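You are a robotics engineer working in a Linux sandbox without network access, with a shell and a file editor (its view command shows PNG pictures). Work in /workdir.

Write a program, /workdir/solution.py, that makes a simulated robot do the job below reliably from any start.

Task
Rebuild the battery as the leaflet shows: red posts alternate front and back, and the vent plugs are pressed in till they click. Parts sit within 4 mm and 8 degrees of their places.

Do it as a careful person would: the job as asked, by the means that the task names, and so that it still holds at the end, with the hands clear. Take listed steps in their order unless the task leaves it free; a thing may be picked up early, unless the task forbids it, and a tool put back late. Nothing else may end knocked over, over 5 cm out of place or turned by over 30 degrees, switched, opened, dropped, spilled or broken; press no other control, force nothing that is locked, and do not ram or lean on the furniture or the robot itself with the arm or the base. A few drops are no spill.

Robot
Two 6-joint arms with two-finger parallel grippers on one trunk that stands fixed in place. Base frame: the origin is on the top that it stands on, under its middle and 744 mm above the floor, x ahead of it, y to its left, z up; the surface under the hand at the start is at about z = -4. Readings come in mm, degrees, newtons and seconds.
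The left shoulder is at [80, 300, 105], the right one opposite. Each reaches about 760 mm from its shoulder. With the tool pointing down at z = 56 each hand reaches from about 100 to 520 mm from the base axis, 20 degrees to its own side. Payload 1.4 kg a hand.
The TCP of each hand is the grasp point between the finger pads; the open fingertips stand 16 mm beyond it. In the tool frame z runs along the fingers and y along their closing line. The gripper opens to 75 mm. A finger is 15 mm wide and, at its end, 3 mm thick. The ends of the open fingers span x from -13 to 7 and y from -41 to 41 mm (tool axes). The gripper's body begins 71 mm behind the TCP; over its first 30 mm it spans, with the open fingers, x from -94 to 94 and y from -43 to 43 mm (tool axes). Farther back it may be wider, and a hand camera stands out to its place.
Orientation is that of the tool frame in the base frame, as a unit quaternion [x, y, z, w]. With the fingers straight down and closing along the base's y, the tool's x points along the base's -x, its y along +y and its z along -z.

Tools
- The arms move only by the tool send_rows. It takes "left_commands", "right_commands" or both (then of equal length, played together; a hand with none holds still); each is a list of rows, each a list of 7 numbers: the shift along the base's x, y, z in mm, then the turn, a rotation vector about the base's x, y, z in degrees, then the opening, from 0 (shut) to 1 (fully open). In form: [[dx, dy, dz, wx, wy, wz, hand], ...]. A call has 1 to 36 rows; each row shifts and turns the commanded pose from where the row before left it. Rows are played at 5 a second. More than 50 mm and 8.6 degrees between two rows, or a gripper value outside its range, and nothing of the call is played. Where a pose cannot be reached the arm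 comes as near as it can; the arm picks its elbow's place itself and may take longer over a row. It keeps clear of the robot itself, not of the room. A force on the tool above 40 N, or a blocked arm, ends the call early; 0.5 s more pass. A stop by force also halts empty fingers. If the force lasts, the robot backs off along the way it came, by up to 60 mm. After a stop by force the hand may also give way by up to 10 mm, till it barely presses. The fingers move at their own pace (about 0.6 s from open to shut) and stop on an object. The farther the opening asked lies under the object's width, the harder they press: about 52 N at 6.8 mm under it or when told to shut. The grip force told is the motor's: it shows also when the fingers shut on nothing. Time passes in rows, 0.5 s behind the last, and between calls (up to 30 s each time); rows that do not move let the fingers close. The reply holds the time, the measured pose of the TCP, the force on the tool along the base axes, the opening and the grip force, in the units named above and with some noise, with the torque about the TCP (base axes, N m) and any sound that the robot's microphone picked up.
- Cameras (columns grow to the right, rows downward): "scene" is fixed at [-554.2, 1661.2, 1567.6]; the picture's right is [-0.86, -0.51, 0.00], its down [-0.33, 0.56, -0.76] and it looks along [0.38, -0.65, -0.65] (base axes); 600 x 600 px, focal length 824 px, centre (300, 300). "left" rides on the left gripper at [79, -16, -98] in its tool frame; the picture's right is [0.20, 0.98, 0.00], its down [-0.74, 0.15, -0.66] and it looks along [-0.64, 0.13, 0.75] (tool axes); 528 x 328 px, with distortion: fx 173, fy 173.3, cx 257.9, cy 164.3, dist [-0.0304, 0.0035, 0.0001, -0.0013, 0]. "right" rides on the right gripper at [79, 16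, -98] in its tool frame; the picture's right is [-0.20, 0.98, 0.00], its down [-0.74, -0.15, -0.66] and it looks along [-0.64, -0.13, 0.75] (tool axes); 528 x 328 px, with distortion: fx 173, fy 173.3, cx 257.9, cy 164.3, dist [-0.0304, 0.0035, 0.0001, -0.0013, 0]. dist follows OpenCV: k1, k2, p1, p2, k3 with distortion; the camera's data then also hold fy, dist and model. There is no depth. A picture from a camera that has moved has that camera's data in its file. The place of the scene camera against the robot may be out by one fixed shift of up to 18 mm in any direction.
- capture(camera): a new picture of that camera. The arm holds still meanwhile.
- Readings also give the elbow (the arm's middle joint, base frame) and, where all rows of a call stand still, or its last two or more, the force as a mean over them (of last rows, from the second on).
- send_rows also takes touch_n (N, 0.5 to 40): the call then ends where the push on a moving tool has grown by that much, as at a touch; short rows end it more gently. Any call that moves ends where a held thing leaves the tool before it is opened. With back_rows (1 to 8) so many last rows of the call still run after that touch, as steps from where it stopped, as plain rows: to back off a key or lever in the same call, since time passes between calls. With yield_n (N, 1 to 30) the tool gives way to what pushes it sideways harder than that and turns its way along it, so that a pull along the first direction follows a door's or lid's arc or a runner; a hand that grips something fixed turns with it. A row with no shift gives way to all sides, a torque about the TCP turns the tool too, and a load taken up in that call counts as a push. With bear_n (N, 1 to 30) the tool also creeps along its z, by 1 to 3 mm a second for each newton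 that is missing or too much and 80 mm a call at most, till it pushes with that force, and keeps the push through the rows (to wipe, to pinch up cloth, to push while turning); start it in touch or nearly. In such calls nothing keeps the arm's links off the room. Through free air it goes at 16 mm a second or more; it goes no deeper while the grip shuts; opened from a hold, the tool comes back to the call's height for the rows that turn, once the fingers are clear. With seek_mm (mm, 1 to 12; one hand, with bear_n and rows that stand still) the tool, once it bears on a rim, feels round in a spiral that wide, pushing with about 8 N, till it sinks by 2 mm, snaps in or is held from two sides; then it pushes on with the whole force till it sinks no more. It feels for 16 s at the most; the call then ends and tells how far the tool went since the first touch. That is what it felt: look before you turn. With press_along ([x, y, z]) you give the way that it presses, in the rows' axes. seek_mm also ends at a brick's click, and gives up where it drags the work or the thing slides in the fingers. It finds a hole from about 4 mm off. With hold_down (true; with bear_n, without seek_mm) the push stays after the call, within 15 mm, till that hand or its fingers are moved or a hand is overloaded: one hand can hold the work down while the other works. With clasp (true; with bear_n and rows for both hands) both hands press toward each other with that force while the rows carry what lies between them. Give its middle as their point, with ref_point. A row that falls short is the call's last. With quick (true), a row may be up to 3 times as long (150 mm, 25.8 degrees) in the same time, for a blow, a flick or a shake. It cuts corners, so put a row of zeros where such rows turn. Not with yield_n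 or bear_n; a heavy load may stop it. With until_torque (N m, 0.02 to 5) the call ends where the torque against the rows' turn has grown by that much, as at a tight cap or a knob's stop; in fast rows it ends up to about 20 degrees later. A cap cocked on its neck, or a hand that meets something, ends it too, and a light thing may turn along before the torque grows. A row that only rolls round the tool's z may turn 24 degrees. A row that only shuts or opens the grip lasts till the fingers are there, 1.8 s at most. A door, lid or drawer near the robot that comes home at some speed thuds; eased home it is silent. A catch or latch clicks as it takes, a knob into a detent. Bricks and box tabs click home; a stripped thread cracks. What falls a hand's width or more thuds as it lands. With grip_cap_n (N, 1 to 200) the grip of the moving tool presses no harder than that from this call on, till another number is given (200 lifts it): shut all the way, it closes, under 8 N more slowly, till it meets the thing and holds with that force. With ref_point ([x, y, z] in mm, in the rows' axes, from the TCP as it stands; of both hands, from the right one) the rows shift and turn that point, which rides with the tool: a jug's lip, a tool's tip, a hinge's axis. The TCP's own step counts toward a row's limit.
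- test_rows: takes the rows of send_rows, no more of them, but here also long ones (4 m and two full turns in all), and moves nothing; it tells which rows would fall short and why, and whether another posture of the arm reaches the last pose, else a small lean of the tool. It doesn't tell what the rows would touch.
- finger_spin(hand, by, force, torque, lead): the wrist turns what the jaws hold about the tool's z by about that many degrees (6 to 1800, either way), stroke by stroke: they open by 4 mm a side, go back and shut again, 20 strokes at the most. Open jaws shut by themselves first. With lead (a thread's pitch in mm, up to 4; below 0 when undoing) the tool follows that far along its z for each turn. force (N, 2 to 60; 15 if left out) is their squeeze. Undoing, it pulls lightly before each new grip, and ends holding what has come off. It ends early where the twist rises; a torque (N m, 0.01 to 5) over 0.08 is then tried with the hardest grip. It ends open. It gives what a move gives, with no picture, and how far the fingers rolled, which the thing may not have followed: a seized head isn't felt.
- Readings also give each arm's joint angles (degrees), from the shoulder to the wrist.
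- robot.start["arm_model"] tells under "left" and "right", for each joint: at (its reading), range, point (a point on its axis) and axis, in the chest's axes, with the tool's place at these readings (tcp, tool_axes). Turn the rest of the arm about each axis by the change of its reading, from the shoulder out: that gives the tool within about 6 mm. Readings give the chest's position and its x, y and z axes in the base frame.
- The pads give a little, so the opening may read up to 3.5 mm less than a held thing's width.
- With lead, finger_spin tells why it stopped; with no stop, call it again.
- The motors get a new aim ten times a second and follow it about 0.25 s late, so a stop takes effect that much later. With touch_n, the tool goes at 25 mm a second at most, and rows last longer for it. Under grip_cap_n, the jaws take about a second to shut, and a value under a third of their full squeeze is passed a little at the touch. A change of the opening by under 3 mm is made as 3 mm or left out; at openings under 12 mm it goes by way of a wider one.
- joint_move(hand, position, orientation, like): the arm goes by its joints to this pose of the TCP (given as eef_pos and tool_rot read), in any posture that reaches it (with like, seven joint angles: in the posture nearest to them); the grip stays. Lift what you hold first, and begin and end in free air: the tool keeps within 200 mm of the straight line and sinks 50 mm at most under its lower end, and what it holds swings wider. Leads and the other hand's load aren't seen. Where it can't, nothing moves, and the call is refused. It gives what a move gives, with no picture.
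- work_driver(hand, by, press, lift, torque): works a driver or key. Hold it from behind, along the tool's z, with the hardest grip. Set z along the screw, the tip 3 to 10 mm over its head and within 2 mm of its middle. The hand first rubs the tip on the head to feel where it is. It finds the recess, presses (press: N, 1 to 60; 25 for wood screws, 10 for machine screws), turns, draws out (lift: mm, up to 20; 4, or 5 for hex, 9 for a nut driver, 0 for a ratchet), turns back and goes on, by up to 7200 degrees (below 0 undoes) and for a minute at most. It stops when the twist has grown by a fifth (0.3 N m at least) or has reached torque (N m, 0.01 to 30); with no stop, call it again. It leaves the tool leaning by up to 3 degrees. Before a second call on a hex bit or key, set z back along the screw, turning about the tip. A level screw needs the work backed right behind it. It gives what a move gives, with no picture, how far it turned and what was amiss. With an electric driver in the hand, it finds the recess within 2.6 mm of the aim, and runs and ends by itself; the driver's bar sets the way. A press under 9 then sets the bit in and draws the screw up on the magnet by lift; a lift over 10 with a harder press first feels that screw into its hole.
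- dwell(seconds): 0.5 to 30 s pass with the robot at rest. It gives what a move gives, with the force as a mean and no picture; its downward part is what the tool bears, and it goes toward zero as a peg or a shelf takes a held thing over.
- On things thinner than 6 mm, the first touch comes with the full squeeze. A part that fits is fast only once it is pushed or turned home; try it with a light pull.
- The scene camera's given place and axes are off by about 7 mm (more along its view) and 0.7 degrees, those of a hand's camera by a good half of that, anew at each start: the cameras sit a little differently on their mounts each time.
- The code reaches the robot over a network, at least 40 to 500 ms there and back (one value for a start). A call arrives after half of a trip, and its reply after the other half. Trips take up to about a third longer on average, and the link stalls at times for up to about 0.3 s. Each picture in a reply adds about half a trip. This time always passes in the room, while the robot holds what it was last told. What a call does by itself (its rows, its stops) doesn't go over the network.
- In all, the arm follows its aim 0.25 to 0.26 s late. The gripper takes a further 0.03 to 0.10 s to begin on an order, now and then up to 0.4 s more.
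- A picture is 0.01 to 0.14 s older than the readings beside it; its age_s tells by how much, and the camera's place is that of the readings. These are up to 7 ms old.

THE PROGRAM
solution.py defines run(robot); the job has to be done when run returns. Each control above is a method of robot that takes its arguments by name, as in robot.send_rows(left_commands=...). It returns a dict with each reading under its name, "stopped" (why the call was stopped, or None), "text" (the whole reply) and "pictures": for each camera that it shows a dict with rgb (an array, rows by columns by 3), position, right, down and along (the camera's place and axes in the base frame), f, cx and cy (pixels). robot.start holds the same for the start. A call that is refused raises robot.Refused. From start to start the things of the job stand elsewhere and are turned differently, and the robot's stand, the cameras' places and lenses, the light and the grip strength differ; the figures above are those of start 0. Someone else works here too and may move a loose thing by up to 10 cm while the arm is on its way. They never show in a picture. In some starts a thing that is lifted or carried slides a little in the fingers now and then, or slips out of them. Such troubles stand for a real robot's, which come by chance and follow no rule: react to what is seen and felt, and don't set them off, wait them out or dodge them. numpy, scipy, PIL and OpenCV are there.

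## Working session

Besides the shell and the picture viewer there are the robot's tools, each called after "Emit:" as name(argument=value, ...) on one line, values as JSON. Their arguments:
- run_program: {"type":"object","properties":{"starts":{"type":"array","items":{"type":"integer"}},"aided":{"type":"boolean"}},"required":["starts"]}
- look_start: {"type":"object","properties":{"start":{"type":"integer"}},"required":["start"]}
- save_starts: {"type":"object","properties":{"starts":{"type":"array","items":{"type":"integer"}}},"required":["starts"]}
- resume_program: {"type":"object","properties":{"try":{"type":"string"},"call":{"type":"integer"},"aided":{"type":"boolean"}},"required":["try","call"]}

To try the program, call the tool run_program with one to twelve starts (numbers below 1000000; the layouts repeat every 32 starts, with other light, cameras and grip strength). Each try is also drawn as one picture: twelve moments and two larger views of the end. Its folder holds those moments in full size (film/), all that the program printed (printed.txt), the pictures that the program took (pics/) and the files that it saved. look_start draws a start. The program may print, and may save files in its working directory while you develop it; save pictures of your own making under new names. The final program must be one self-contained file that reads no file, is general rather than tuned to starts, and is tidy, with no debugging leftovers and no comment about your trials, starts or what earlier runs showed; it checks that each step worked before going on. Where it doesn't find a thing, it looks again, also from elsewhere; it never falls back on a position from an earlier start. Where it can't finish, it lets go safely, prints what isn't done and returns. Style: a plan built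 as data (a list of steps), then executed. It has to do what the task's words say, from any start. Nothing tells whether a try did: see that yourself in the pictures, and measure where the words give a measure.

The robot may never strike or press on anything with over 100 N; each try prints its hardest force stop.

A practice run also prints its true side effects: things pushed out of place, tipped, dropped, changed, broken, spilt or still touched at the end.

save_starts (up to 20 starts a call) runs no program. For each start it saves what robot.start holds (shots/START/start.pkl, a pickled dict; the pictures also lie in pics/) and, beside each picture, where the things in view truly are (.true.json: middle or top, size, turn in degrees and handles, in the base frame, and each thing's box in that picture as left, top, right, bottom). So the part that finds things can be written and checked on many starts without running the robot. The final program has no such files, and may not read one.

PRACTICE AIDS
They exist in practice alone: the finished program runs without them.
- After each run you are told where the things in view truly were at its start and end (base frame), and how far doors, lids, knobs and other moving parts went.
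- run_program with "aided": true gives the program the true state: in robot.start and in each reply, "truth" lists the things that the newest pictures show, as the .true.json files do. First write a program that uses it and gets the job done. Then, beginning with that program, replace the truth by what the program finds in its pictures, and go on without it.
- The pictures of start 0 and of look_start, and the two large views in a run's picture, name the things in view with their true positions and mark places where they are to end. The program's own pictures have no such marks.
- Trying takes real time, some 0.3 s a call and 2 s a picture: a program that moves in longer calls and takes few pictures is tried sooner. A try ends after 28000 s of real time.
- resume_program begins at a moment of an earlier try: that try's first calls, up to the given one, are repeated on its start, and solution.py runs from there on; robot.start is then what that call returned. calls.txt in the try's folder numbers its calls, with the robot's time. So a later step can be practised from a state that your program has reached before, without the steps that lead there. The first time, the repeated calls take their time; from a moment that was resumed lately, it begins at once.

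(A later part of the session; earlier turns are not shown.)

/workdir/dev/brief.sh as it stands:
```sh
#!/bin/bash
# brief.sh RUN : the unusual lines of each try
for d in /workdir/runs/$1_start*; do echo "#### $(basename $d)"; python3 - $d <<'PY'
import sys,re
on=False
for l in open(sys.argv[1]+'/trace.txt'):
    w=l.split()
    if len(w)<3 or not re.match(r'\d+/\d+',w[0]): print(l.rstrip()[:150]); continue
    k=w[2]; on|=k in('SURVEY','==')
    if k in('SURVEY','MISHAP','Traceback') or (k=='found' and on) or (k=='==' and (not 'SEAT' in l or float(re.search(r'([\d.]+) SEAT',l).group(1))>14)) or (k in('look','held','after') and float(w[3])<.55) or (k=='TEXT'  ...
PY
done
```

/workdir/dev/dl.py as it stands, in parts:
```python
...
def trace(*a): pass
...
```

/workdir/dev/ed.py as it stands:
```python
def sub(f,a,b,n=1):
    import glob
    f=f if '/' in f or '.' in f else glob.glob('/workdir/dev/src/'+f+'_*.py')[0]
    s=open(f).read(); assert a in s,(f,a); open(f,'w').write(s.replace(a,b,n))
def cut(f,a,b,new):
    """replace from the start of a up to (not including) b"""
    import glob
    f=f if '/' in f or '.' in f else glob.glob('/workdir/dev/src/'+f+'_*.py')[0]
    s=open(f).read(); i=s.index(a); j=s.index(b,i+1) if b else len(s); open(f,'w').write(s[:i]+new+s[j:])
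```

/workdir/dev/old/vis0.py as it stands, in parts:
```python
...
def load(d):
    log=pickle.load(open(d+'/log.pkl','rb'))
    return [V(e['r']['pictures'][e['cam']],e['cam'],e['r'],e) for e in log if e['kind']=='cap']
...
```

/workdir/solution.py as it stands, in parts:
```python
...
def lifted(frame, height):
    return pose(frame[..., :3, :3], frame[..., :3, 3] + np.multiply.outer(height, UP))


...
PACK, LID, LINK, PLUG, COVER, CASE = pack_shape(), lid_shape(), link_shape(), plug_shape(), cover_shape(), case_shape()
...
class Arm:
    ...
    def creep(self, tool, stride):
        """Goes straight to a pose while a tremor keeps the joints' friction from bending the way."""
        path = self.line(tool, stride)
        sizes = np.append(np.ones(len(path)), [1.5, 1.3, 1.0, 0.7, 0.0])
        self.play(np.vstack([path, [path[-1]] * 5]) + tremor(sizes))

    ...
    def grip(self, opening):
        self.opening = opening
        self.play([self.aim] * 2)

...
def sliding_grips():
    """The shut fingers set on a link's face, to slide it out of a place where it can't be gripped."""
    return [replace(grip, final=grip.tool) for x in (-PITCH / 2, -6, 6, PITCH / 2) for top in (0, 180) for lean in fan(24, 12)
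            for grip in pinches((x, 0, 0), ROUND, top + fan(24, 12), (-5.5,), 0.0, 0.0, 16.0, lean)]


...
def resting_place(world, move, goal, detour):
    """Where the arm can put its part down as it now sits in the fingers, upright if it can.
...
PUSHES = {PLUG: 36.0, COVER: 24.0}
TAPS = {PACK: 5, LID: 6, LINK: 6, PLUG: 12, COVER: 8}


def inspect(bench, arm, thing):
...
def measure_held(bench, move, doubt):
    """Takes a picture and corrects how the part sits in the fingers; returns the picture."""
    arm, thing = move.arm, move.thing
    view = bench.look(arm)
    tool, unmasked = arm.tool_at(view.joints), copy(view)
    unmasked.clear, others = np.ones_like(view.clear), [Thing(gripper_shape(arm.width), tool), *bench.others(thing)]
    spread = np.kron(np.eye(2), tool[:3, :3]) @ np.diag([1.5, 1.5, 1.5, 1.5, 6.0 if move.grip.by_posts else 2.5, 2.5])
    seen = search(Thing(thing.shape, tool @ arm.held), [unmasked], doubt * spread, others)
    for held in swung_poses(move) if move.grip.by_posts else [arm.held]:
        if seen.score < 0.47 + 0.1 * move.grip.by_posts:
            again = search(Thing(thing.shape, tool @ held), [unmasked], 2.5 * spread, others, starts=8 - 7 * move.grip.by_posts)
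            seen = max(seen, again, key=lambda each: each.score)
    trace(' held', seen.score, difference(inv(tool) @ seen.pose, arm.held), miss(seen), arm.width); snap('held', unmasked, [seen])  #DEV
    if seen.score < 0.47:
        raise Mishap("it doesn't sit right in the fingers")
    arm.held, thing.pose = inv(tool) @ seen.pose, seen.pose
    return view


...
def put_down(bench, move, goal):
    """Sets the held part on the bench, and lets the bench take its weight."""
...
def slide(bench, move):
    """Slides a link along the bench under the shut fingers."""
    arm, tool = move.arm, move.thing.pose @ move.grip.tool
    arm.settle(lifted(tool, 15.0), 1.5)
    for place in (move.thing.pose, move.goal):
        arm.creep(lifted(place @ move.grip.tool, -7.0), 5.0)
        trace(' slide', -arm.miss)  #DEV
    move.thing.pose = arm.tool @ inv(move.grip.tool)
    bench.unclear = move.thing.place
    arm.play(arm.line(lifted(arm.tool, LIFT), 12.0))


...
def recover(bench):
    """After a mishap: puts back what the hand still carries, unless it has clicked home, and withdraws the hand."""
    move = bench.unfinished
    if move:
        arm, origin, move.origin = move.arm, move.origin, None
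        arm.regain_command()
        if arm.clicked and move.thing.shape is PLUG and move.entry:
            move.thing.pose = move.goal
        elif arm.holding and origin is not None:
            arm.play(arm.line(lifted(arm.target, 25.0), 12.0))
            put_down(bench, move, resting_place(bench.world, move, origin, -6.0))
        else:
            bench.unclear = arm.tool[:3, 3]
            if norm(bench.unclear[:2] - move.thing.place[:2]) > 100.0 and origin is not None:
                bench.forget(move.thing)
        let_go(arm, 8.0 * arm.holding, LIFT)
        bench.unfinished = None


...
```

View /workdir/view/a.png

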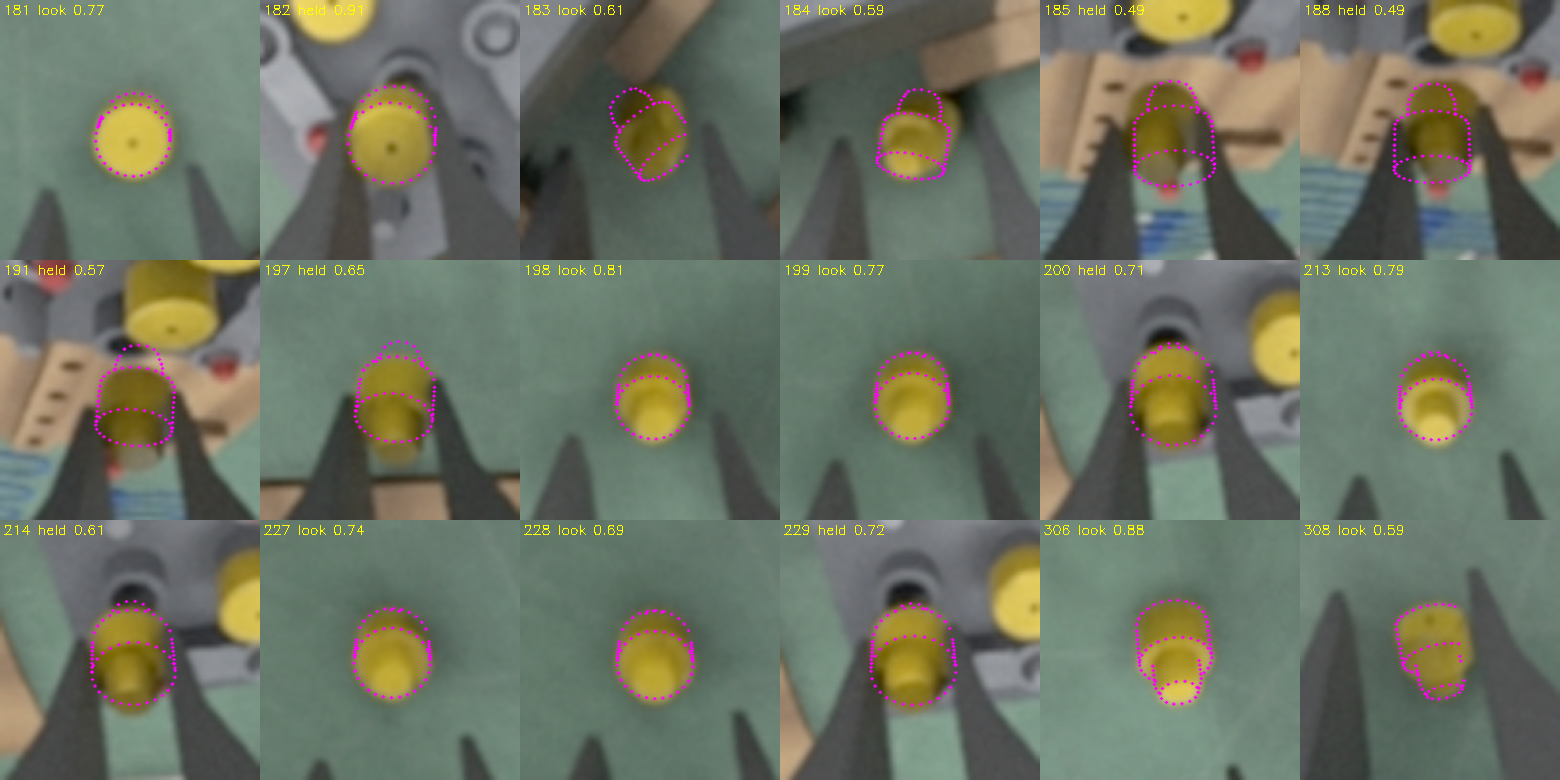

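```bash
cd /workdir/dev; mkdir -p old/src11; cp src/*.py old/src11/; python3 - <<'E'
from ed import *
sub('k',"""TAPS = {PACK: 5, LID: 6, LINK: 6, PLUG: 12, COVER: 8}
""","""TAPS = {PACK: 5, LID: 6, LINK: 6, PLUG: 12, COVER: 8}
HELD_SCORES = {PACK: 0.47, LID: 0.47, LINK: 0.45, PLUG: 0.54, COVER: 0.52}
""")
sub('k',"if seen.score < 0.47 + 0.1 * move.grip.by_posts:","if seen.score < HELD_SCORES[thing.shape] + 0.02 + 0.08 * move.grip.by_posts:")
sub('k',"    if seen.score < 0.47:","    if seen.score < HELD_SCORES[thing.shape]:")
sub('k',"""            put_down(bench, move, resting_place(bench.world, move, origin, -6.0))
""","""            put_down(bench, move, resting_place(bench.world, move, origin, -6.0))
            bench.unclear = move.thing.place
""")
sub('k',"arm.creep(lifted(place @ move.grip.tool, -7.0), 5.0)","arm.creep(lifted(place @ move.grip.tool, -12.0), 5.0)")
sub('h',"(-5.5,), 0.0, 0.0, 16.0, lean)]","(-5.5,), 0.0, 0.0, 14.0 + abs(x) / 3, lean)]")
E
grep -n "slide" -A1 /workdir/runs/027_start7/trace.txt | cut -c1-140 | head -30; cat src/*.py harness.py x6.py > ../solution.py; python3 -c "import ast;ast.parse(open('../solution.py').read())"; ls /workdir/shots | wc -l; df -h /workdir | tail -1
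```

```text
238:337/110 t668  slide [ 0.8 -3.2  9.9 -1.1 -0.2 -0.0]
239:338/110 t672  slide [-2.8 -5.7 -0.3 -1.1  0.4 -0.3]
240-367/124 t725   recheck link [ 132.0 -201.6   -2.1] 0.10
--
246:372/125 t746  slide [ 0.1 -0.9  9.2 -0.8  0.0  0.0]
247:373/125 t751  slide [-0.4 -5.0 -1.1 -0.9 -0.1 -0.1]
248-403/139 t804   recheck link [ 118.1 -174.3   -2.5] 0.01
--
253:408/140 t824  slide [-0.9 -2.9  8.4 -1.6  0.3 -0.0]
254:409/140 t828  slide [ 0.3 -0.5 -3.1  0.1  0.2  0.3]
255-439/154 t883   recheck link [ 136.4 -169.0   -4.1] 0.01
--
261:445/155 t906  slide [-1.3 -0.8  8.1 -0.6  0.1 -0.1]
262:446/155 t910  slide [-0.8 -3.4 -2.7 -0.5  0.1  0.1]
263-476/169 t964   recheck link [ 139.1 -168.9   -2.7] 0.13
32
/dev/vda        252G  5.1G   77G   7% /
```

Emit:
run_program(starts=[21,23,24,25,26,27], aided=true)

```text
start 21: the program ran to its end; ended at 1261 s after 713 calls; force stops 0; side effects: none; picture: runs/028_start21/film.png
truly, at the start (base frame, mm): lead plate pack middle [151.0, 174.0, 51.0], turned 110.0 degrees; lead plate pack middle [443.0, 41.0, 51.0], turned -172.0 degrees; lead plate pack middle [300.0, 149.0, 51.0], turned 68.0 degrees; lead plate pack middle [449.0, 378.0, 51.0], turned -98.0 degrees; lead plate pack middle [430.0, 270.0, 59.0], turned -96.0 degrees; lead plate pack middle [150.0, -23.0, 51.0], turned -117.0 degrees; battery lid middle [394.0, -273.0, 22.0], turned -95.0 degrees; lead link middle [197.0, -278.0, 8.0], turned 107.0 degrees; lead link middle [415.0, -24.0, 2.0], turned 7.0 degrees; lead link middle [500.0, -357.0, 2.0], turned -3.0 degrees; lead link middle [153.0, -362.0, 2.0], turned -85.0 degrees; lead link middle [250.0, -117.0, 6.0], turned 71.0 degrees; plus terminal cover middle [268.0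, -418.0, 8.0], turned -178.0 degrees; vent plug middle [308.0, -166.0, 15.0], turned 85.0 degrees; vent plug middle [305.0, -206.0, 15.0], turned 85.0 degrees; vent plug middle [301.0, -246.0, 15.0], turned 85.0 degrees
truly, at the end (base frame, mm): lead plate pack middle [296.0, 59.0, 57.0], turned 86.0 degrees; lead plate pack middle [288.0, -57.0, 57.0], turned 85.0 degrees; lead plate pack middle [290.0, -28.0, 57.0], turned -94.0 degrees; lead plate pack middle [294.0, 29.0, 57.0], turned -94.0 degrees; battery lid middle [292.0, 14.0, 94.0], turned -94.0 degrees; lead link middle [270.0, 46.0, 102.0], turned -94.0 degrees; lead link middle [266.0, -12.0, 102.0], turned 84.0 degrees; lead link middle [313.0, -45.0, 102.0], turned 85.0 degrees; plus terminal cover middle [274.0, 89.0, 108.0], turned 88.0 degrees; vent plug middle [298.0, 87.0, 108.0], turned 58.0 degrees; vent plug middle [296.0, 58.0, 108.0], turned -122.0 degrees; vent plug middle [294.0, 29.0, 108.0], turned 103.0 degrees; vent plug middle [291.0, 0.0, 108.0], turned -100.0 degrees; vent plug middle [289.0, -29.0, 108.0], turned 81.0 degrees; vent plug middle [287.0, -58.0, 108.0], turned 48.0 degrees; blue plug middle [177.0, -558.0, 2.0], turned -95.0 degrees
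link of cells 4 and 5: the fingers don't get round it
plus terminal cover: the arm fell short
left 0 cpu 137 MB 368

start 23: the program ran to its end; ended at 2164 s after 1134 calls; force stops 0; side effects: none; picture: runs/028_start23/film.png
truly, at the start (base frame, mm): lead plate pack middle [359.0, 685.0, 56.0], turned 67.0 degrees; lead plate pack middle [197.0, 489.0, 51.0], turned 100.0 degrees; lead plate pack middle [519.0, 363.0, 51.0], turned 40.0 degrees; lead plate pack middle [652.0, 548.0, 51.0], turned -26.0 degrees; lead plate pack middle [386.0, 462.0, 51.0], turned -71.0 degrees; lead plate pack middle [523.0, 503.0, 59.0], turned -102.0 degrees; battery lid middle [448.0, 26.0, 22.0], turned -102.0 degrees; lead link middle [263.0, 35.0, 7.0], turned 33.0 degrees; lead link middle [468.0, 269.0, 1.0], turned -58.0 degrees; lead link middle [292.0, 381.0, 1.0], turned -80.0 degrees; lead link middle [259.0, -59.0, 7.0], turned 118.0 degrees; lead link middle [465.0, 163.0, 5.0], turned -173.0 degrees; plus terminal cover middle [162.0, -39.0, 7.0], turned 128.0 degrees; vent plug middle [394.0, 192.0, 5.0], turned 177.0 degrees; vent plug middle [368.0, 104.0, 14.0], turned 78.0 degrees; vent plug middle [360.0, 64.0, 14.0], turned 78.0 degrees
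truly, at the end (base frame, mm): lead plate pack middle [375.0, 282.0, 57.0], turned -102.0 degrees; lead plate pack middle [393.0, 366.0, 57.0], turned 78.0 degrees; lead plate pack middle [382.0, 310.0, 57.0], turned 78.0 degrees; lead plate pack middle [388.0, 338.0, 57.0], turned -102.0 degrees; lead plate pack middle [398.0, 395.0, 57.0], turned -101.0 degrees; lead plate pack middle [370.0, 253.0, 57.0], turned 78.0 degrees; battery lid middle [384.0, 324.0, 94.0], turned -102.0 degrees; lead link middle [409.0, 320.0, 101.0], turned 79.0 degrees; lead link middle [397.0, 262.0, 101.0], turned -101.0 degrees; lead link middle [420.0, 376.0, 101.0], turned 78.0 degrees; lead link middle [353.0, 301.0, 101.0], turned 78.0 degrees; lead link middle [365.0, 357.0, 101.0], turned -101.0 degrees; plus terminal cover middle [373.0, 400.0, 107.0], turned -153.0 degrees; vent plug middle [369.0, 253.0, 108.0], turned 140.0 degrees; vent plug middle [398.0, 395.0, 108.0], turned 67.0 degrees; vent plug middle [392.0, 366.0, 108.0], turned 157.0 degrees
vent plug of cell 5: the fingers don't get round it
vent plug of cell 5: it is not where it was
vent plug of cell 5: the fingers don't get round it
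vent plug of cell 6: it is not where it was
left 0 cpu 287 MB 409

start 24: the program ran to its end; ended at 1021 s after 491 calls; force stops 0; side effects: none; picture: runs/028_start24/film.png
truly, at the start (base frame, mm): lead plate pack middle [484.0, 109.0, 51.0], turned 169.0 degrees; lead plate pack middle [113.0, 140.0, 51.0], turned 152.0 degrees; lead plate pack middle [396.0, -202.0, 51.0], turned -73.0 degrees; lead plate pack middle [142.0, -11.0, 51.0], turned -47.0 degrees; lead plate pack middle [150.0, -207.0, 51.0], turned 18.0 degrees; lead plate pack middle [414.0, -51.0, 51.0], turned 21.0 degrees; battery lid middle [391.0, -442.0, 22.0], turned -91.0 degrees; lead link middle [358.0, -68.0, 2.0], turned -99.0 degrees; lead link middle [407.0, -277.0, 2.0], turned 177.0 degrees; lead link middle [280.0, -636.0, 2.0], turned 178.0 degrees; lead link middle [368.0, -637.0, 2.0], turned 160.0 degrees; plus terminal cover middle [197.0, -390.0, 14.0], turned -172.0 degrees; vent plug middle [299.0, -282.0, 7.0], turned 175.0 degrees; vent plug middle [298.0, -380.0, 15.0], turned 89.0 degrees; vent plug middle [297.0, -420.0, 15.0], turned 89.0 degrees; vent plug middle [296.0, -460.0, 15.0], turned 89.0 degrees
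truly, at the end (base frame, mm): lead plate pack middle [271.0, -232.0, 57.0], turned 89.0 degrees; lead plate pack middle [273.0, -117.0, 57.0], turned 89.0 degrees; lead plate pack middle [273.0, -145.0, 57.0], turned -92.0 degrees; lead plate pack middle [272.0, -203.0, 57.0], turned -91.0 degrees; lead plate pack middle [273.0, -174.0, 57.0], turned 89.0 degrees; lead plate pack middle [275.0, -88.0, 57.0], turned -91.0 degrees; battery lid middle [273.0, -161.0, 94.0], turned -91.0 degrees; lead link middle [299.0, -103.0, 102.0], turned 89.0 degrees; lead link middle [248.0, -131.0, 102.0], turned 89.0 degrees; lead link middle [247.0, -188.0, 102.0], turned -91.0 degrees; lead link middle [297.0, -160.0, 102.0], turned -90.0 degrees; lead link middle [297.0, -218.0, 102.0], turned -90.0 degrees; plus terminal cover middle [249.0, -89.0, 108.0], turned 97.0 degrees; vent plug middle [274.0, -88.0, 108.0], turned 61.0 degrees; vent plug middle [273.0, -117.0, 108.0], turned -2.0 degrees; vent plug middle [273.0, -146.0, 108.0], turned 88.0 degrees
left 0 cpu 117 MB 365

start 25: the program ran to its end; ended at 1571 s after 967 calls; force stops 0; side effects: none; picture: runs/028_start25/film.png
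truly, at the start (base frame, mm): lead plate pack middle [155.0, 117.0, 7.0], turned 6.0 degrees; lead plate pack middle [419.0, -27.0, 47.0], turned -86.0 degrees; lead plate pack middle [525.0, 124.0, 47.0], turned 9.0 degrees; lead plate pack middle [275.0, 233.0, 14.0], turned 96.0 degrees; lead plate pack middle [109.0, -89.0, 47.0], turned -26.0 degrees; battery lid middle [466.0, -441.0, 18.0], turned -84.0 degrees; lead link middle [325.0, -437.0, 3.0], turned -54.0 degrees; lead link middle [224.0, -282.0, -3.0], turned 161.0 degrees; lead link middle [157.0, -523.0, -3.0], turned 168.0 degrees; lead link middle [413.0, -307.0, 0.0], turned -1.0 degrees; lead link middle [117.0, -388.0, -3.0], turned 116.0 degrees; plus terminal cover middle [519.0, -605.0, 3.0], turned -95.0 degrees; vent plug middle [398.0, -347.0, 7.0], turned -90.0 degrees; vent plug middle [366.0, -391.0, 10.0], turned 96.0 degrees; vent plug middle [371.0, -431.0, 10.0], turned 96.0 degrees; vent plug middle [375.0, -471.0, 10.0], turned 96.0 degrees
truly, at the end (base frame, mm): lead plate pack middle [321.0, -218.0, 53.0], turned -84.0 degrees; lead plate pack middle [312.0, -133.0, 53.0], turned 96.0 degrees; lead plate pack middle [316.0, -189.0, 53.0], turned 96.0 degrees; lead plate pack middle [324.0, -247.0, 53.0], turned 96.0 degrees; lead plate pack middle [308.0, -104.0, 53.0], turned -84.0 degrees; lead plate pack middle [313.0, -162.0, 53.0], turned -84.0 degrees; battery lid middle [315.0, -176.0, 90.0], turned -84.0 degrees; lead link middle [335.0, -116.0, 97.0], turned -83.0 degrees; lead link middle [340.0, -173.0, 97.0], turned -84.0 degrees; lead link middle [288.0, -150.0, 97.0], turned -84.0 degrees; lead link middle [413.0, -307.0, 0.0], turned -1.0 degrees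; lead link middle [293.0, -206.0, 97.0], turned 96.0 degrees; plus terminal cover middle [519.0, -605.0, 3.0], turned -95.0 degrees; vent plug middle [398.0, -347.0, 7.0], turned -90.0 degrees; vent plug middle [366.0, -391.0, 10.0], turned 96.0 degrees; vent plug middle [371.0, -431.0, 10.0], turned 96.0 degrees
plate pack of cell 2: stopped in row 5 (right hand): the held thing left the tool
plate pack of cell 5: stopped in row 4 (left hand): the held thing left the tool
plate pack of cell 5: stopped in row 5 (right hand): the held thing left the tool
plate pack of cell 6: stopped in row 10 (left hand): the held thing left the tool
link of cells 4 and 5: it is not where it was
left 8 cpu 224 MB 373

start 26: the program ran to its end; ended at 1261 s after 703 calls; force stops 0; side effects: none; picture: runs/028_start26/film.png
truly, at the start (base frame, mm): lead plate pack middle [150.0, 23.0, 48.0], turned -96.0 degrees; lead plate pack middle [588.0, 38.0, 48.0], turned 98.0 degrees; lead plate pack middle [300.0, -32.0, 56.0], turned -83.0 degrees; lead plate pack middle [446.0, -166.0, 48.0], turned 70.0 degrees; lead plate pack middle [175.0, -206.0, 48.0], turned -158.0 degrees; lead plate pack middle [552.0, 103.0, 48.0], turned 122.0 degrees; battery lid middle [499.0, -494.0, 19.0], turned -83.0 degrees; lead link middle [500.0, -284.0, -1.0], turned -136.0 degrees; lead link middle [247.0, -290.0, -1.0], turned 96.0 degrees; lead link middle [141.0, -517.0, -1.0], turned -31.0 degrees; lead link middle [628.0, -523.0, -1.0], turned -102.0 degrees; lead link middle [297.0, -408.0, 5.0], turned 150.0 degrees; plus terminal cover middle [259.0, -596.0, 4.0], turned -170.0 degrees; vent plug middle [425.0, -236.0, 4.0], turned 142.0 degrees; vent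 plug middle [399.0, -446.0, 12.0], turned 97.0 degrees; vent plug middle [404.0, -486.0, 12.0], turned 97.0 degrees
truly, at the end (base frame, mm): lead plate pack middle [343.0, -217.0, 54.0], turned -83.0 degrees; lead plate pack middle [351.0, -302.0, 54.0], turned 97.0 degrees; lead plate pack middle [346.0, -245.0, 54.0], turned 97.0 degrees; lead plate pack middle [339.0, -187.0, 54.0], turned 96.0 degrees; lead plate pack middle [349.0, -273.0, 54.0], turned -83.0 degrees; battery lid middle [343.0, -231.0, 91.0], turned -83.0 degrees; lead link middle [369.0, -228.0, 99.0], turned 97.0 degrees; lead link middle [362.0, -171.0, 99.0], turned -83.0 degrees; lead link middle [322.0, -263.0, 99.0], turned 96.0 degrees; lead link middle [374.0, -285.0, 99.0], turned -83.0 degrees; lead link middle [315.0, -205.0, 99.0], turned -83.0 degrees; plus terminal cover middle [311.0, -163.0, 104.0], turned -73.0 degrees; vent plug middle [335.0, -159.0, 105.0], turned -53.0 degrees; vent plug middle [338.0, -188.0, 105.0], turned 14.0 degrees; vent plug middle [342.0, -217.0, 105.0], turned 36.0 degrees; vent plug middle [345.0, -246.0, 105.0], turned 36.0 degrees
link of cells 5 and 6: it is not where it was
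link of cells 5 and 6: it is not where it was
vent plug of cell 5: it doesn't go in
left 0 cpu 132 MB 381

start 27: the program ran to its end; ended at 871 s after 500 calls; force stops 0; side effects: none; picture: runs/028_start27/film.png
truly, at the start (base frame, mm): lead plate pack middle [98.0, -80.0, 49.0], turned -70.0 degrees; lead plate pack middle [163.0, 31.0, 49.0], turned 33.0 degrees; lead plate pack middle [500.0, 84.0, 49.0], turned 86.0 degrees; lead plate pack middle [486.0, -272.0, 49.0], turned -19.0 degrees; lead plate pack middle [477.0, -165.0, 49.0], turned -37.0 degrees; battery lid middle [562.0, -568.0, 17.0], turned 176.0 degrees; lead link middle [274.0, -543.0, 0.0], turned -20.0 degrees; lead link middle [524.0, -343.0, 4.0], turned 99.0 degrees; lead link middle [239.0, -293.0, 0.0], turned 125.0 degrees; lead link middle [297.0, -405.0, 6.0], turned -126.0 degrees; lead link middle [211.0, -408.0, 0.0], turned -152.0 degrees; plus terminal cover middle [377.0, -525.0, 11.0], turned 149.0 degrees; vent plug middle [398.0, -341.0, 5.0], turned -166.0 degrees; vent plug middle [410.0, -441.0, 13.0], turned 99.0 degrees; vent plug middle [416.0, -481.0, 13.0], turned 99.0 degrees; vent plug middle [423.0, -520.0, 13.0], turned 99.0 degrees
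truly, at the end (base frame, mm): lead plate pack middle [338.0, -185.0, 55.0], turned 99.0 degrees; lead plate pack middle [346.0, -242.0, 55.0], turned 99.0 degrees; lead plate pack middle [350.0, -271.0, 55.0], turned -81.0 degrees; lead plate pack middle [355.0, -301.0, 55.0], turned 99.0 degrees; lead plate pack middle [342.0, -214.0, 55.0], turned -82.0 degrees; lead plate pack middle [334.0, -157.0, 55.0], turned -81.0 degrees; battery lid middle [344.0, -229.0, 92.0], turned -81.0 degrees; lead link middle [377.0, -283.0, 100.0], turned 98.0 degrees; lead link middle [360.0, -167.0, 100.0], turned -81.0 degrees; lead link middle [316.0, -203.0, 100.0], turned -79.0 degrees; lead link middle [323.0, -261.0, 100.0], turned -82.0 degrees; plus terminal cover middle [308.0, -160.0, 105.0], turned -112.0 degrees; vent plug middle [333.0, -157.0, 106.0], turned -180.0 degrees; vent plug middle [337.0, -186.0, 106.0], turned -162.0 degrees; vent plug middle [341.0, -214.0, 106.0], turned -162.0 degrees; vent plug middle [346.0, -243.0, 106.0], turned -161.0 degrees
left 0 cpu 120 MB 371
```

```bash
cd /workdir/dev; ./brief.sh 028
```

```text
#### 028_start21
97/64 t71 SURVEY 20 matched 17 rms [0.4 0.5 0.4] cpu 83 low [] 
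197/84 t289 == pack 6 left [443.7 378.6 54.9] w23 tilt 10>10 1.05 relay part 0>0 
327/106 t566 MISHAP the fingers don't get round it 
357/120 t616 found link [ 245.9 -117.0 8.3] 9.64 0.75 T[0.2 0.5 1.4] t10/9 
357/120 t616 == link of cells 4 and 5 right [ 149.8 -360.9 5.6] w16 tilt 15>0 17.35 SEAT part 0>0 
382/124 t680 == link of cells 5 and 6 left [ 245.9 -117.0 8.3] w16 tilt 12>19 10.56 relay part 9>0 
577/144 t1093 TEXT right hand out of reach, approached as far as the arm can: row 1 (row 1: the arm can't take that pose from this posture; short by 0.0 mm and 3.0 degree
577/144 t1093 MISHAP the arm fell short 
710/222 t1235 found cover [269.6 88.7 110.9] 1.32 0.86 T[0.2 0.8 0.8] t0/1 
#### 028_start23
97/64 t101 SURVEY 20 matched 18 rms [0.8 1.6 0.6] cpu 97 low [('case', np.float64(0.52)), ('pack', np.float64(0.57)), ('pack', np.float64(0.57)), ('pack', np.float64(0.56
126/70 t198 held 0.54 [-0.7 1.1 0.4 0.9 -0.2 -0.1] T[-2.2 0.4 2.2] t1/0 24.00 
137/72 t222 == pack 3 left [645.2 556.4 55.0] w59 tilt 70>70 20.88 posts part 0>0 
268/143 t400 found pack [515.4 369.6 53.7] 0.38 0.55 T[0.6 2.2 1.3] t0/0 
268/143 t400 found pack [518.0 509.1 63.0] 0.81 0.55 T[ 0.4 2.7 -0.0] t0/0 
268/143 t400 found pack [351.9 689.3 59.6] 8.50 0.53 T[0.3 2.5 0.4] t8/8 
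387/211 t585 found pack [519.1 510.0 61.9] 0.91 0.54 T[-0.7 1.8 1.1] t0/0 
387/211 t585 found pack [352.0 689.3 59.4] 8.58 0.53 T[0.2 2.5 0.6] t8/8 
387/211 t585 found link [464.5 277.6 6.3] 7.43 0.56 T[ 1.7 -0.4 -1.3] t0/7 
508/279 t779 found pack [519.1 509.7 61.6] 0.86 0.54 T[-0.7 2.1 1.4] t0/0 
508/279 t779 found link [465.2 277.4 7.4] 4.89 0.57 T[ 1.0 -0.3 -2.4] t0/4 
508/279 t779 == pack 6 left [519.1 509.7 61.6] w23 tilt 30>29 3.61 relay part 0>0 
537/284 t882 held 0.50 [ 0.3 0.5 0.1 -0.5 -1.0 0.2] T[0.3 0.1 2.3] t0/1 24.00 
597/295 t1018 held 0.48 [ 0.8 0.4 2.1 1.1 -6.7 0.8] T[-0.8 0.1 0.7] t8/6 43.60 
616/298 t1059 held 0.50 [-0.7 0.9 1.2 0.7 -0.4 0.7] T[-1.4 -0.5 1.4] t0/0 43.60 
636/302 t1109 held 0.52 [ 0.5 1.3 0.9 -0.1 -0.6 -0.0] T[-2.3 0.4 2.4] t0/0 43.60 
848/379 t1472 == vent plug of cell 5 right [320.8 -91.0 8.4] w17 tilt 0>0 0.83 relay part 90>90 
865/382 t1513 == vent plug of cell 5 left [171.2 97.9 10.5] w17 tilt 29>59 15.32 SEAT part 89>0 
873/384 t1544 MISHAP the fingers don't get round it 
904/398 t1602 found plug [172.5 98.1 10.0] 90.26 0.69 
904/398 t1602 == vent plug of cell 5 left [393.2 200.2 9.5] w17 tilt 14>14 2.02 relay part 90>90 
908/399 t1630 look 0.46 [ 1.5 -6.5 -1.5 25.8 -1.8 -4.7] T[-1.7 5.6 1.0] t90/64 
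908/399 t1630 MISHAP it is not where it was 
939/413 t1686 found plug [393.2 200.2 9.0] 90.01 0.68 T[-0.0 -0.9 -0.0] t90/90 
939/413 t1686 == vent plug of cell 5 right [172.5 98.1 10.0] w17 tilt 30>59 21.81 SEAT part 90>0 
942/414 t1705 == vent plug of cell 5 left [168.4 100.4 7.9] w17 tilt 26>37 16.88 SEAT part 64>0 
948/415 t1729 MISHAP the fingers don't get round it 
979/429 t1785 found plug [172.8 98.2 10.2] 90.36 0.69 
979/429 t1785 == vent plug of cell 5 right [172.8 98.2 10.2] w17 tilt 30>59 27.81 SEAT part 90>0 
982/430 t1808 == vent plug of cell 5 right [170.9 99.7 7.8] w17 tilt 27>37 16.27 relay part 64>0 
1030/437 t1925 == vent plug of cell 6 left [393.2 200.2 9.0] w17 tilt 14>14 13.02 relay part 90>90 
1032/438 t1931 look 0.44 [ 1.2 -7.0 -0.1 0.6 0.0 -6.9] T[-1.2 6.1 0.1] t90/89 
1032/438 t1931 MISHAP it is not where it was 
1063/452 t1988 found plug [393.1 199.9 8.9] 90.08 0.68 T[ 0.1 -0.6 0.1] t90/90 
1063/452 t1988 == vent plug of cell 6 right [393.1 199.9 8.9] w17 tilt 37>37 22.33 relay part 90>90 
1066/453 t2006 == vent plug of cell 6 right [391.4 207.1 12.5] w17 tilt 45>45 18.27 relay part 89>90 
1082/456 t2040 == vent plug of cell 6 left [173.3 98.4 9.6] w17 tilt 44>44 14.39 SEAT part 89>0 
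#### 028_start24
97/64 t104 SURVEY 20 matched 18 rms [0.4 0.5 0.3] cpu 91 low [] 
153/76 t254 == pack 4 right [ 149.7 -209.9 55.0] w23 tilt 0>0 2.28 relay part 0>0 
206/87 t366 == pack 6 left [481.3 107.2 55.4] w23 tilt 10>10 1.05 relay part 0>0 
#### 028_start25
97/64 t89 SURVEY 19 matched 17 rms [0.4 0.6 0.6] cpu 90 low [('case', np.float64(0.51))] 
117/68 t165 == pack 2 right [415.8 -26.5 54.8] w23 tilt 9>10 1.13 relay part 0>0 
140/72 t212 MISHAP stopped in row 5 (right hand): the held thing left the tool 
174/86 t270 found pack [ 429.2 -109.7 55.6] 0.82 0.58 T[ 0.5 -0.6 -0.6] t0/0 
174/86 t270 found link [ 409.4 -304.5 10.8] 11.96 0.52 T[ 0.4 -1.8 -2.8] t26/11 
214/94 t362 == pack 4 left [521.5 124.4 54.8] w23 tilt 20>19 2.16 relay part 0>0 
241/99 t431 held 0.51 [ 0.1 0.2 0.1 -0.0 0.2 -0.1] T[-1.0 -0.1 -0.0] t0/0 23.80 
251/101 t451 == pack 5 left [152.0 117.0 16.5] w59 tilt 20>70 17.46 posts part 90>0 
260/103 t478 MISHAP stopped in row 4 (left hand): the held thing left the tool 
294/117 t532 found pack [135.8 128.5 12.7] 90.86 0.62 T[-0.2 0.0 -0.6] t90/90 
294/117 t532 == pack 5 right [135.8 128.5 12.7] w59 tilt 19>19 8.09 posts part 90>90 
304/119 t562 MISHAP stopped in row 5 (right hand): the held thing left the tool 
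338/133 t617 found pack [113.6 140.1 54.7] 0.72 0.61 T[-0.1 0.4 0.4] t0/0 
355/137 t658 == pack 6 left [267.1 229.9 21.9] w59 tilt 9>0 8.26 posts part 80>90 
366/139 t688 MISHAP stopped in row 10 (left hand): the held thing left the tool 
399/153 t738 found pack [265.0 252.7 21.8] 90.98 0.64 T[ 0.5 0.9 -0.8] t90/90 
399/153 t738 == pack 6 left [265.0 252.7 21.8] w71 tilt 9>10 12.63 relay part 90>90 
417/156 t782 == pack 6 left [130.0 -20.0 11.4] w59 tilt 30>59 14.56 posts part 90>0 
442/161 t843 held 0.53 [-0.9 0.8 0.4 0.4 0.3 0.3] T[-0.5 -0.2 0.2] t0/0 23.80 
481/169 t921 held 0.48 [-1.8 0.6 0.6 -0.0 1.1 0.3] T[-1.1 -0.6 0.5] t0/1 43.70 
487/170 t932 after 0.54 [ 1.0 -0.2 0.6 0.3 -1.9 0.7] T[ 1.4 -0.4 -0.5] t0/0 False 
497/172 t956 held 0.46 [-0.5 0.4 0.4 0.1 2.5 0.2] T[-0.3 -1.0 0.6] t0/2 43.70 
519/176 t1000 == link of cells 4 and 5 right [ 114.3 -387.3 5.0] w16 tilt 29>30 18.83 SEAT part 0>0 
521/177 t1007 look 0.03 [-3.4 1.9 0.1 -0.0 -0.0 -0.7] 
521/177 t1007 MISHAP it is not where it was 
552/191 t1055 found link [ 142.6 -470.2 4.6] 7.15 0.55 T[0.3 0.7 0.4] t0/7 
651/255 t1161 found link [158.4 307.5 23.1] 86.63 0.48 
662/257 t1203 held 0.46 [-1.1 1.0 -0.1 0.4 -1.0 0.3] T[-0.6 -1.3 -0.2] t0/1 43.70 
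766/322 t1309 found link [158.7 310.4 24.6] 89.23 0.52 
865/386 t1426 found link [157.7 310.6 18.9] 78.36 0.59 
964/450 t1543 found link [157.4 311.3 18.0] 76.42 0.52 
#### 028_start26
97/64 t74 SURVEY 20 matched 17 rms [0.4 0.5 0.4] cpu 91 low [] 
171/80 t245 == pack 5 left [551.7 102.7 55.1] w23 tilt 40>40 6.01 relay part 0>0 
212/87 t334 == pack 6 left [588.3 38.2 55.2] w59 tilt 59>59 18.80 posts part 0>0 
330/111 t577 look 0.29 [ 0.4 -3.0 -0.2 1.3 -6.8 1.8] T[-0.2 1.9 1.3] t0/6 
330/111 t577 MISHAP it is not where it was 
360/125 t618 found link [ 629.2 -518.9 5.2] 0.22 0.66 T[ 0.7 -3.0 0.4] t0/0 
360/125 t618 == link of cells 5 and 6 right [ 629.2 -518.9 5.2] w45 tilt 30>29 22.77 SEAT part 0>0 
363/126 t631 look 0.17 [ 2.0 -4.3 0.9 -0.9 -2.5 1.3] T[-1.3 1.2 -0.5] t0/2 
363/126 t631 MISHAP it is not where it was 
393/140 t672 found link [ 629.5 -518.8 4.9] 0.01 0.66 T[ 0.4 -3.1 0.6] t0/0 
393/140 t672 == link of cells 5 and 6 right [ 629.5 -518.8 4.9] w45 tilt 40>39 33.78 SEAT part 0>0 
599/165 t1067 MISHAP it doesn't go in 
636/180 t1125 found plug [ 210.4 -514.2 10.8] 0.24 0.81 
#### 028_start27
97/64 t69 SURVEY 20 matched 17 rms [0.4 0.4 0.3] cpu 94 low [] 
149/76 t193 == pack 4 left [ 92.8 -79.2 54.8] w23 tilt 0>0 0.73 relay part 0>0 
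158/78 t213 held 0.51 [ 1.0 -0.5 0.0 -0.0 -0.6 -0.1] T[-0.3 0.8 -0.3] t0/0 23.70 
161/79 t222 held 0.54 [ 0.6 0.0 0.1 -0.0 0.7 -0.1] T[-1.6 -0.7 1.3] t1/0 23.70 
204/87 t306 == pack 6 left [494.8 86.4 55.0] w23 tilt 20>19 2.09 relay part 0>0 
219/90 t337 held 0.53 [-0.7 0.1 -0.1 -0.0 -1.0 0.1] T[-2.7 -1.1 -0.3] t1/1 23.70 
242/94 t382 == lid right [ 557.8 -564.5 22.2] w17 tilt 24>29 14.23 SEAT part 7>0 
```

```bash
cd /workdir/dev; cat q40.py; echo; cat q14.py; sed -n '/DONE link of cells 3/,$p' /workdir/runs/028_start25/trace.txt | grep -v settle | cut -c1-150 | head -90
```

```text
from q14 import *
s=int(sys.argv[1]); arms,th,W=setup(s); vs,cal,G=ds(s); c=np.array(sys.argv[2:4],float)
area=(c-[260,260],c+[200,260]); im=ortho(vs,12,area,.8)
H=W.heights; x,y=np.meshgrid(np.arange(area[1][0],area[0][0],-.8),np.arange(area[1][1],area[0][1],-.8),indexing='ij'); h=H[np.clip(((y-AREA[0,1])/3).round().astype(int),0,H.shape[0]-1),np.clip(((x-AREA[0,0])/3).round().astype(int),0,H.shape[1]-1)]
b=cv2.applyColorMap(np.clip(h*2,0,255).astype(np.uint8),cv2.COLORMAP_TURBO)
for t in th:
    for p in ((area[1]-apply(t.pose,t.shape.edges[:,:3])[:,:2])/.8)[:,::-1].astype(int): cv2.circle(b,tuple(p.tolist()),1,(255,255,255),-1)
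cv2.imwrite('/workdir/view/a.png',np.hstack([im,b]))
for t in th:
    if t.shape in (PACK,CASE): print(NAME[t.shape],t.place.round(),t.pose[:3,2].round(2),t.pose[:3,0].round(2))

from dl import *
class FR:
    def __init__(s,d): s.start=readlog(d)[0][2]
def setup(s):
  Ps,err,G=pickle.load(open(DS[s]+'/cal.pkl','rb')); r=FR(DS[s]); arms=[Arm(r,h) for h in SIDE]
  for a in arms: a.calibration.errors=err[a.hand]
  th=[t for t in things_of(s) if t.score>.45]
  for t in th: t.pose=settled(t)
  return arms,th,World(th,np.load(DS[s]+'/H.npy'))
519/176 t1000 DONE link of cells 3 and 4
519/176 t1000 == link of cells 4 and 5 right [ 114.3 -387.3    5.0] w16 tilt 29>30 18.83 SEAT part 0>0
521/177 t1007  look 0.03 [-3.4  1.9  0.1 -0.0 -0.0 -0.7] 
521/177 t1007 MISHAP it is not where it was
552/191 t1055   recheck link [ 114.3 -387.3    5.0] 0.02
552/191 t1055   found link [ 142.6 -470.2    4.6] 7.15 0.55 T[0.3 0.7 0.4] t0/7
651/255 t1161   recheck plug [ 379.5 -548.8   18.2] 0.71
651/255 t1161   recheck plug [ 363.2 -390.1   18.5] 0.77
651/255 t1161   recheck plug [ 375.4 -509.1   18.3] 0.74
651/255 t1161   recheck plug [ 367.3 -429.7   18.4] 0.76
651/255 t1161   recheck plug [ 371.3 -469.4   18.6] 0.77
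651/255 t1161   recheck plug [ 395.1 -346.2   15.3] 0.65
651/255 t1161   recheck cover [ 516.2 -604.1    9.8] 0.80
651/255 t1161   recheck link [ 409.4 -304.5   10.8] 0.47
651/255 t1161   recheck link [ 142.6 -470.2    4.6] 0.59
651/255 t1161   found link [158.4 307.5  23.1] 86.63 0.48 
651/255 t1161 == link of cells 4 and 5 right [ 143.0 -469.1    4.9] w45 tilt 0>0 2.84 SEAT part 0>0
654/256 t1186  look 0.71 [ 0.3 -0.1 -0.1  1.0 -0.8 -0.7] T[-0.4 -0.3  0.3] t0/1
657/256 t1194  at grasp [ 0.5  0.3 -0.4  0.1 -0.0 -0.1]
658/256 t1195  width 43.70 [ 0.6  0.5 -0.5  0.2 -0.0 -0.1] 54.50
662/257 t1203  held 0.46 [-1.1  1.0 -0.1  0.4 -1.0  0.3] T[-0.6 -1.3 -0.2] t0/1 43.70
662/257 t1203  base 0.69 [ 0.4  1.4 -0.5  0.2  0.3  0.3]
666/257 t1214  lowered -1.00 [ 0.8 -0.2  1.3  0.0 -0.3 -0.0]
669/258 t1217  base 0.70 [-0.5  0.5  0.1  0.2  0.5  0.2]
669/258 t1217  after 0.62 [ 0.1  1.0  0.4  0.6 -1.0  0.4] T[ 0.4  1.2 -0.5] t0/0 False
669/258 t1217 DONE link of cells 4 and 5
766/322 t1309   recheck plug [ 379.5 -548.9   19.3] 0.73
766/322 t1309   recheck plug [ 363.3 -389.7   19.5] 0.77
766/322 t1309   recheck plug [ 375.4 -509.2   19.2] 0.77
766/322 t1309   recheck plug [ 367.2 -429.6   19.4] 0.76
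766/322 t1309   recheck plug [ 371.4 -469.5   19.2] 0.77
766/322 t1309   recheck plug [ 394.7 -346.4   15.8] 0.62
766/322 t1309   recheck cover [ 515.5 -603.4   12.0] 0.84
766/322 t1309   found link [158.7 310.4  24.6] 89.23 0.52 
865/386 t1426   recheck plug [ 379.7 -549.2   18.7] 0.72
865/386 t1426   recheck plug [ 363.4 -389.9   19.5] 0.77
865/386 t1426   recheck plug [ 375.1 -509.2   20.3] 0.74
865/386 t1426   recheck plug [ 367.3 -429.8   19.9] 0.75
865/386 t1426   recheck plug [ 371.2 -469.4   20.1] 0.76
865/386 t1426   recheck plug [ 394.8 -346.4   15.6] 0.64
865/386 t1426   recheck cover [ 515.3 -604.5   11.1] 0.84
865/386 t1426   recheck link [158.7 310.4  24.6] 0.57
865/386 t1426   found link [157.7 310.6  18.9] 78.36 0.59 
964/450 t1543   recheck plug [ 379.5 -549.0   19.9] 0.72
964/450 t1543   recheck plug [ 363.3 -389.9   19.5] 0.79
964/450 t1543   recheck plug [ 375.2 -509.2   19.9] 0.74
964/450 t1543   recheck plug [ 367.2 -429.9   19.6] 0.75
964/450 t1543   recheck plug [ 371.4 -469.5   19.5] 0.76
964/450 t1543   recheck plug [ 394.6 -346.5   16.0] 0.63
964/450 t1543   recheck cover [ 515.4 -604.5   10.8] 0.84
964/450 t1543   recheck link [157.7 310.6  18.9] 0.52
964/450 t1543   found link [157.4 311.3  18.0] 76.42 0.52 
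```

```bash
cd /workdir/dev; python3 q40.py 25 409 -305
```

```text
case [ 311. -175.   90.] [ 0. -0.  1.] [ 0.1  -0.99 -0.  ]
pack [271. 232.  22.] [-0.1   0.98  0.19] [ 0.04 -0.18  0.98]
pack [521. 124.  55.] [0. 0. 1.] [-0.99 -0.17  0.  ]
pack [152. 117.  16.] [-0.8  0.6 -0. ] [-0.  0.  1.]
pack [416. -26.  55.] [-0.  0.  1.] [-0.07  1.   -0.  ]
pack [106. -89.  55.] [0. 0. 1.] [-0.9   0.43  0.  ]
pack [ 394. -100.   55.] [-0.  0.  1.] [0.76 0.65 0.  ]
```

View /workdir/view/a.png

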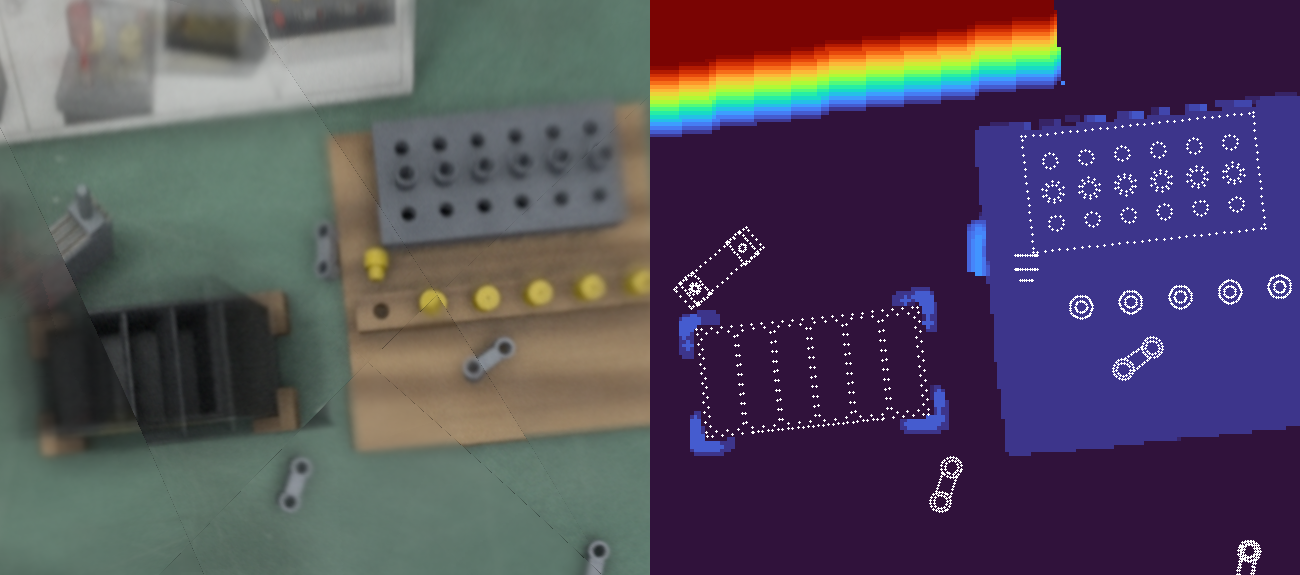

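```bash
cd /workdir/dev; cat > q50.py <<'E'
from dl import *
import collections
for d in sorted(glob.glob('/workdir/runs/02[3-9]_start*')+glob.glob('/workdir/runs/03*_start*')):
    if not os.path.exists(d+'/things.pkl'): continue
    S=collections.defaultdict(list); cur=None
    for n,p,sc in pickle.load(open(d+'/things.pkl','rb')): S['S',n].append(sc)
    for l in open(d+'/trace.txt'):
        w=l.split()
        if len(w)>3 and w[2]=='==': cur={'plate':'pack','vent':'plug','plus':'cover'}.get(w[3],w[3])
        if len(w)>3 and w[2] in('held','look','after') and cur: S[w[2][0],cur].append(float(w[3]))
    print('%-12s'%d[14:],' | '.join(k+' '+' '.join('%2d/%2d'%(100*min(S[t,k]),100*np.median(S[t,k])) if S[t,k] else '  -  ' for t in 'Slha') for k in ('pack','link','plug')))
E
python3 q50.py; sed -n '/^def colour_classes/,/^class Calib/p' src/b_camera.py; sed -n '/^def link_shape/,/^def plug/p' src/c_shapes.py
```

```text
023_start10  pack 72/72 74/77 54/64 78/79 | link 70/73 77/82 67/69 67/72 | plug 77/78 74/90 19/79   -  
023_start12  pack 66/71 64/75 56/67 77/80 | link 66/67   -     -     -   | plug 74/78   -     -     -  
023_start14  pack 62/65 68/73 57/65 69/70 | link 69/71 72/73 54/60 64/69 | plug 77/78 38/70 56/67   -  
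023_start15  pack 55/64 71/77 55/64 76/77 | link 71/75 78/85 70/72 71/81 | plug 78/83 87/92 72/77   -  
023_start18  pack 72/73 54/75 54/63 79/81 | link 77/80 76/83 63/66 72/75 | plug 77/81 89/91 69/74   -  
023_start9   pack 64/67 73/76 55/64 75/77 | link 68/72 82/84 60/73 68/79 | plug 76/76 85/89 73/82   -  
025_start0   pack 64/67 67/71 56/66 70/71 | link 62/66 77/84 56/69 65/75 | plug 74/78 78/88 75/81   -  
025_start12  pack 67/72 72/78 48/62 76/80 | link 67/68 70/82 52/66 66/75 | plug 75/78  1/77 43/65   -  
025_start13  pack 66/67 65/74 35/64 74/76 | link 66/70 80/84 64/70 69/73 | plug 77/79 87/92 65/70   -  
025_start14  pack 62/64 68/70 55/66 68/68 | link 69/71  1/74 52/53 66/67 | plug 77/79 82/88 74/82   -  
025_start18  pack 71/73 71/76 49/63 78/82 | link 78/81 78/81 63/72 73/74 | plug 78/81 89/91 70/76   -  
025_start7   pack 61/65 64/69 56/63 63/68 | link 64/66 71/81 48/56 56/61 | plug 76/77   -     -     -  
026_start12  pack 65/71 74/77 56/66 74/79 | link 67/68 74/82 69/73 76/82 | plug 70/79 68/79 64/74   -  
026_start17  pack 57/60 65/70 51/62 66/71 | link 61/66 71/76 49/53 57/61 | plug 73/75 76/90 65/75   -  
026_start19  pack 68/69 73/77 56/66 77/80 | link 72/75 80/82 66/72 72/81 | plug 72/77 88/92 61/66   -  
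026_start20  pack 66/67 69/74 56/67 72/74 | link 60/66 51/75 60/69 72/75 | plug 75/76 88/90 62/90   -  
026_start22  pack 66/72 70/77 56/67 75/79 | link 77/79 75/82 66/78 71/75 | plug 80/83  2/82 51/74   -  
026_start5   pack 71/72 72/77 45/65 73/78 | link 70/72 75/82 65/73 61/84 | plug 73/80 77/81 75/81   -  
027_start1   pack 66/72 70/78 38/65 77/78 | link 76/77 80/82 68/71 74/78 | plug 81/83 85/92 74/76   -  
027_start11  pack 68/71 73/78 57/67 80/80 | link 75/77 81/84 64/67 68/73 | plug 80/83 81/93 70/72   -  
027_start16  pack 70/72 74/79 56/63 72/77 | link 75/76 79/84 71/76 74/81 | plug 81/82 86/90 69/78   -  
027_start22  pack 67/72 72/77 54/67 77/79 | link 76/80 75/82 66/70 72/76 | plug 80/84 83/90 78/82   -  
027_start3   pack 57/60 65/68 50/63 64/65 | link 64/67 69/73 47/51 59/69 | plug 75/78 83/86 62/72   -  
027_start7   pack 62/66 57/69 56/61 64/66 | link 63/67 69/79 50/56 56/59 | plug 77/78 59/80 48/72 93/93
028_start21  pack 70/71 71/78 59/64 73/76 | link 75/79 82/84 55/65 68/74 | plug 84/85 83/88 82/82   -  
028_start23  pack 55/57 62/67 50/64 66/67 | link 61/62 67/77 48/52 62/70 | plug 74/76 44/83 60/70   -  
028_start24  pack 69/71 73/78 56/66 73/79 | link 76/81 81/82 59/64 73/76 | plug 83/84 89/91 81/86   -  
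028_start25  pack 58/64 61/68 51/66 62/64 | link 59/60  3/66 46/47 54/62 | plug 66/76   -     -     -  
028_start26  pack 59/63 65/73 59/66 71/73 | link 68/71 17/75 62/73 69/74 | plug 79/80 76/90 86/87   -  
028_start27  pack 63/68 59/76 51/63 74/76 | link 76/79 80/83 57/63 69/76 | plug 82/83 90/91 78/80   -  
def link_shape():
    shape = Shape(2.5)
    shape.box((-9.0, -5.7, -5.2), (9.0, 5.7, 5.2), GREY, edges=False)
    for side in (-1.0, 1.0):
        shape.round(side * PITCH / 2, 0.0, -5.5, 5.5, 8.0, GREY)
        for face in (-1.0, 1.0):
            shape.line((-9.0, 5.7 * side, 5.2 * face), (9.0, 5.7 * side, 5.2 * face), face * UP, (0, side, 0), GREY)
            shape.circle(np.array([side * PITCH / 2, 0.0, 5.5 * face]), 5.35, GREY, face * UP, hole=True)
    return shape.finish()


def plug_shape():
```

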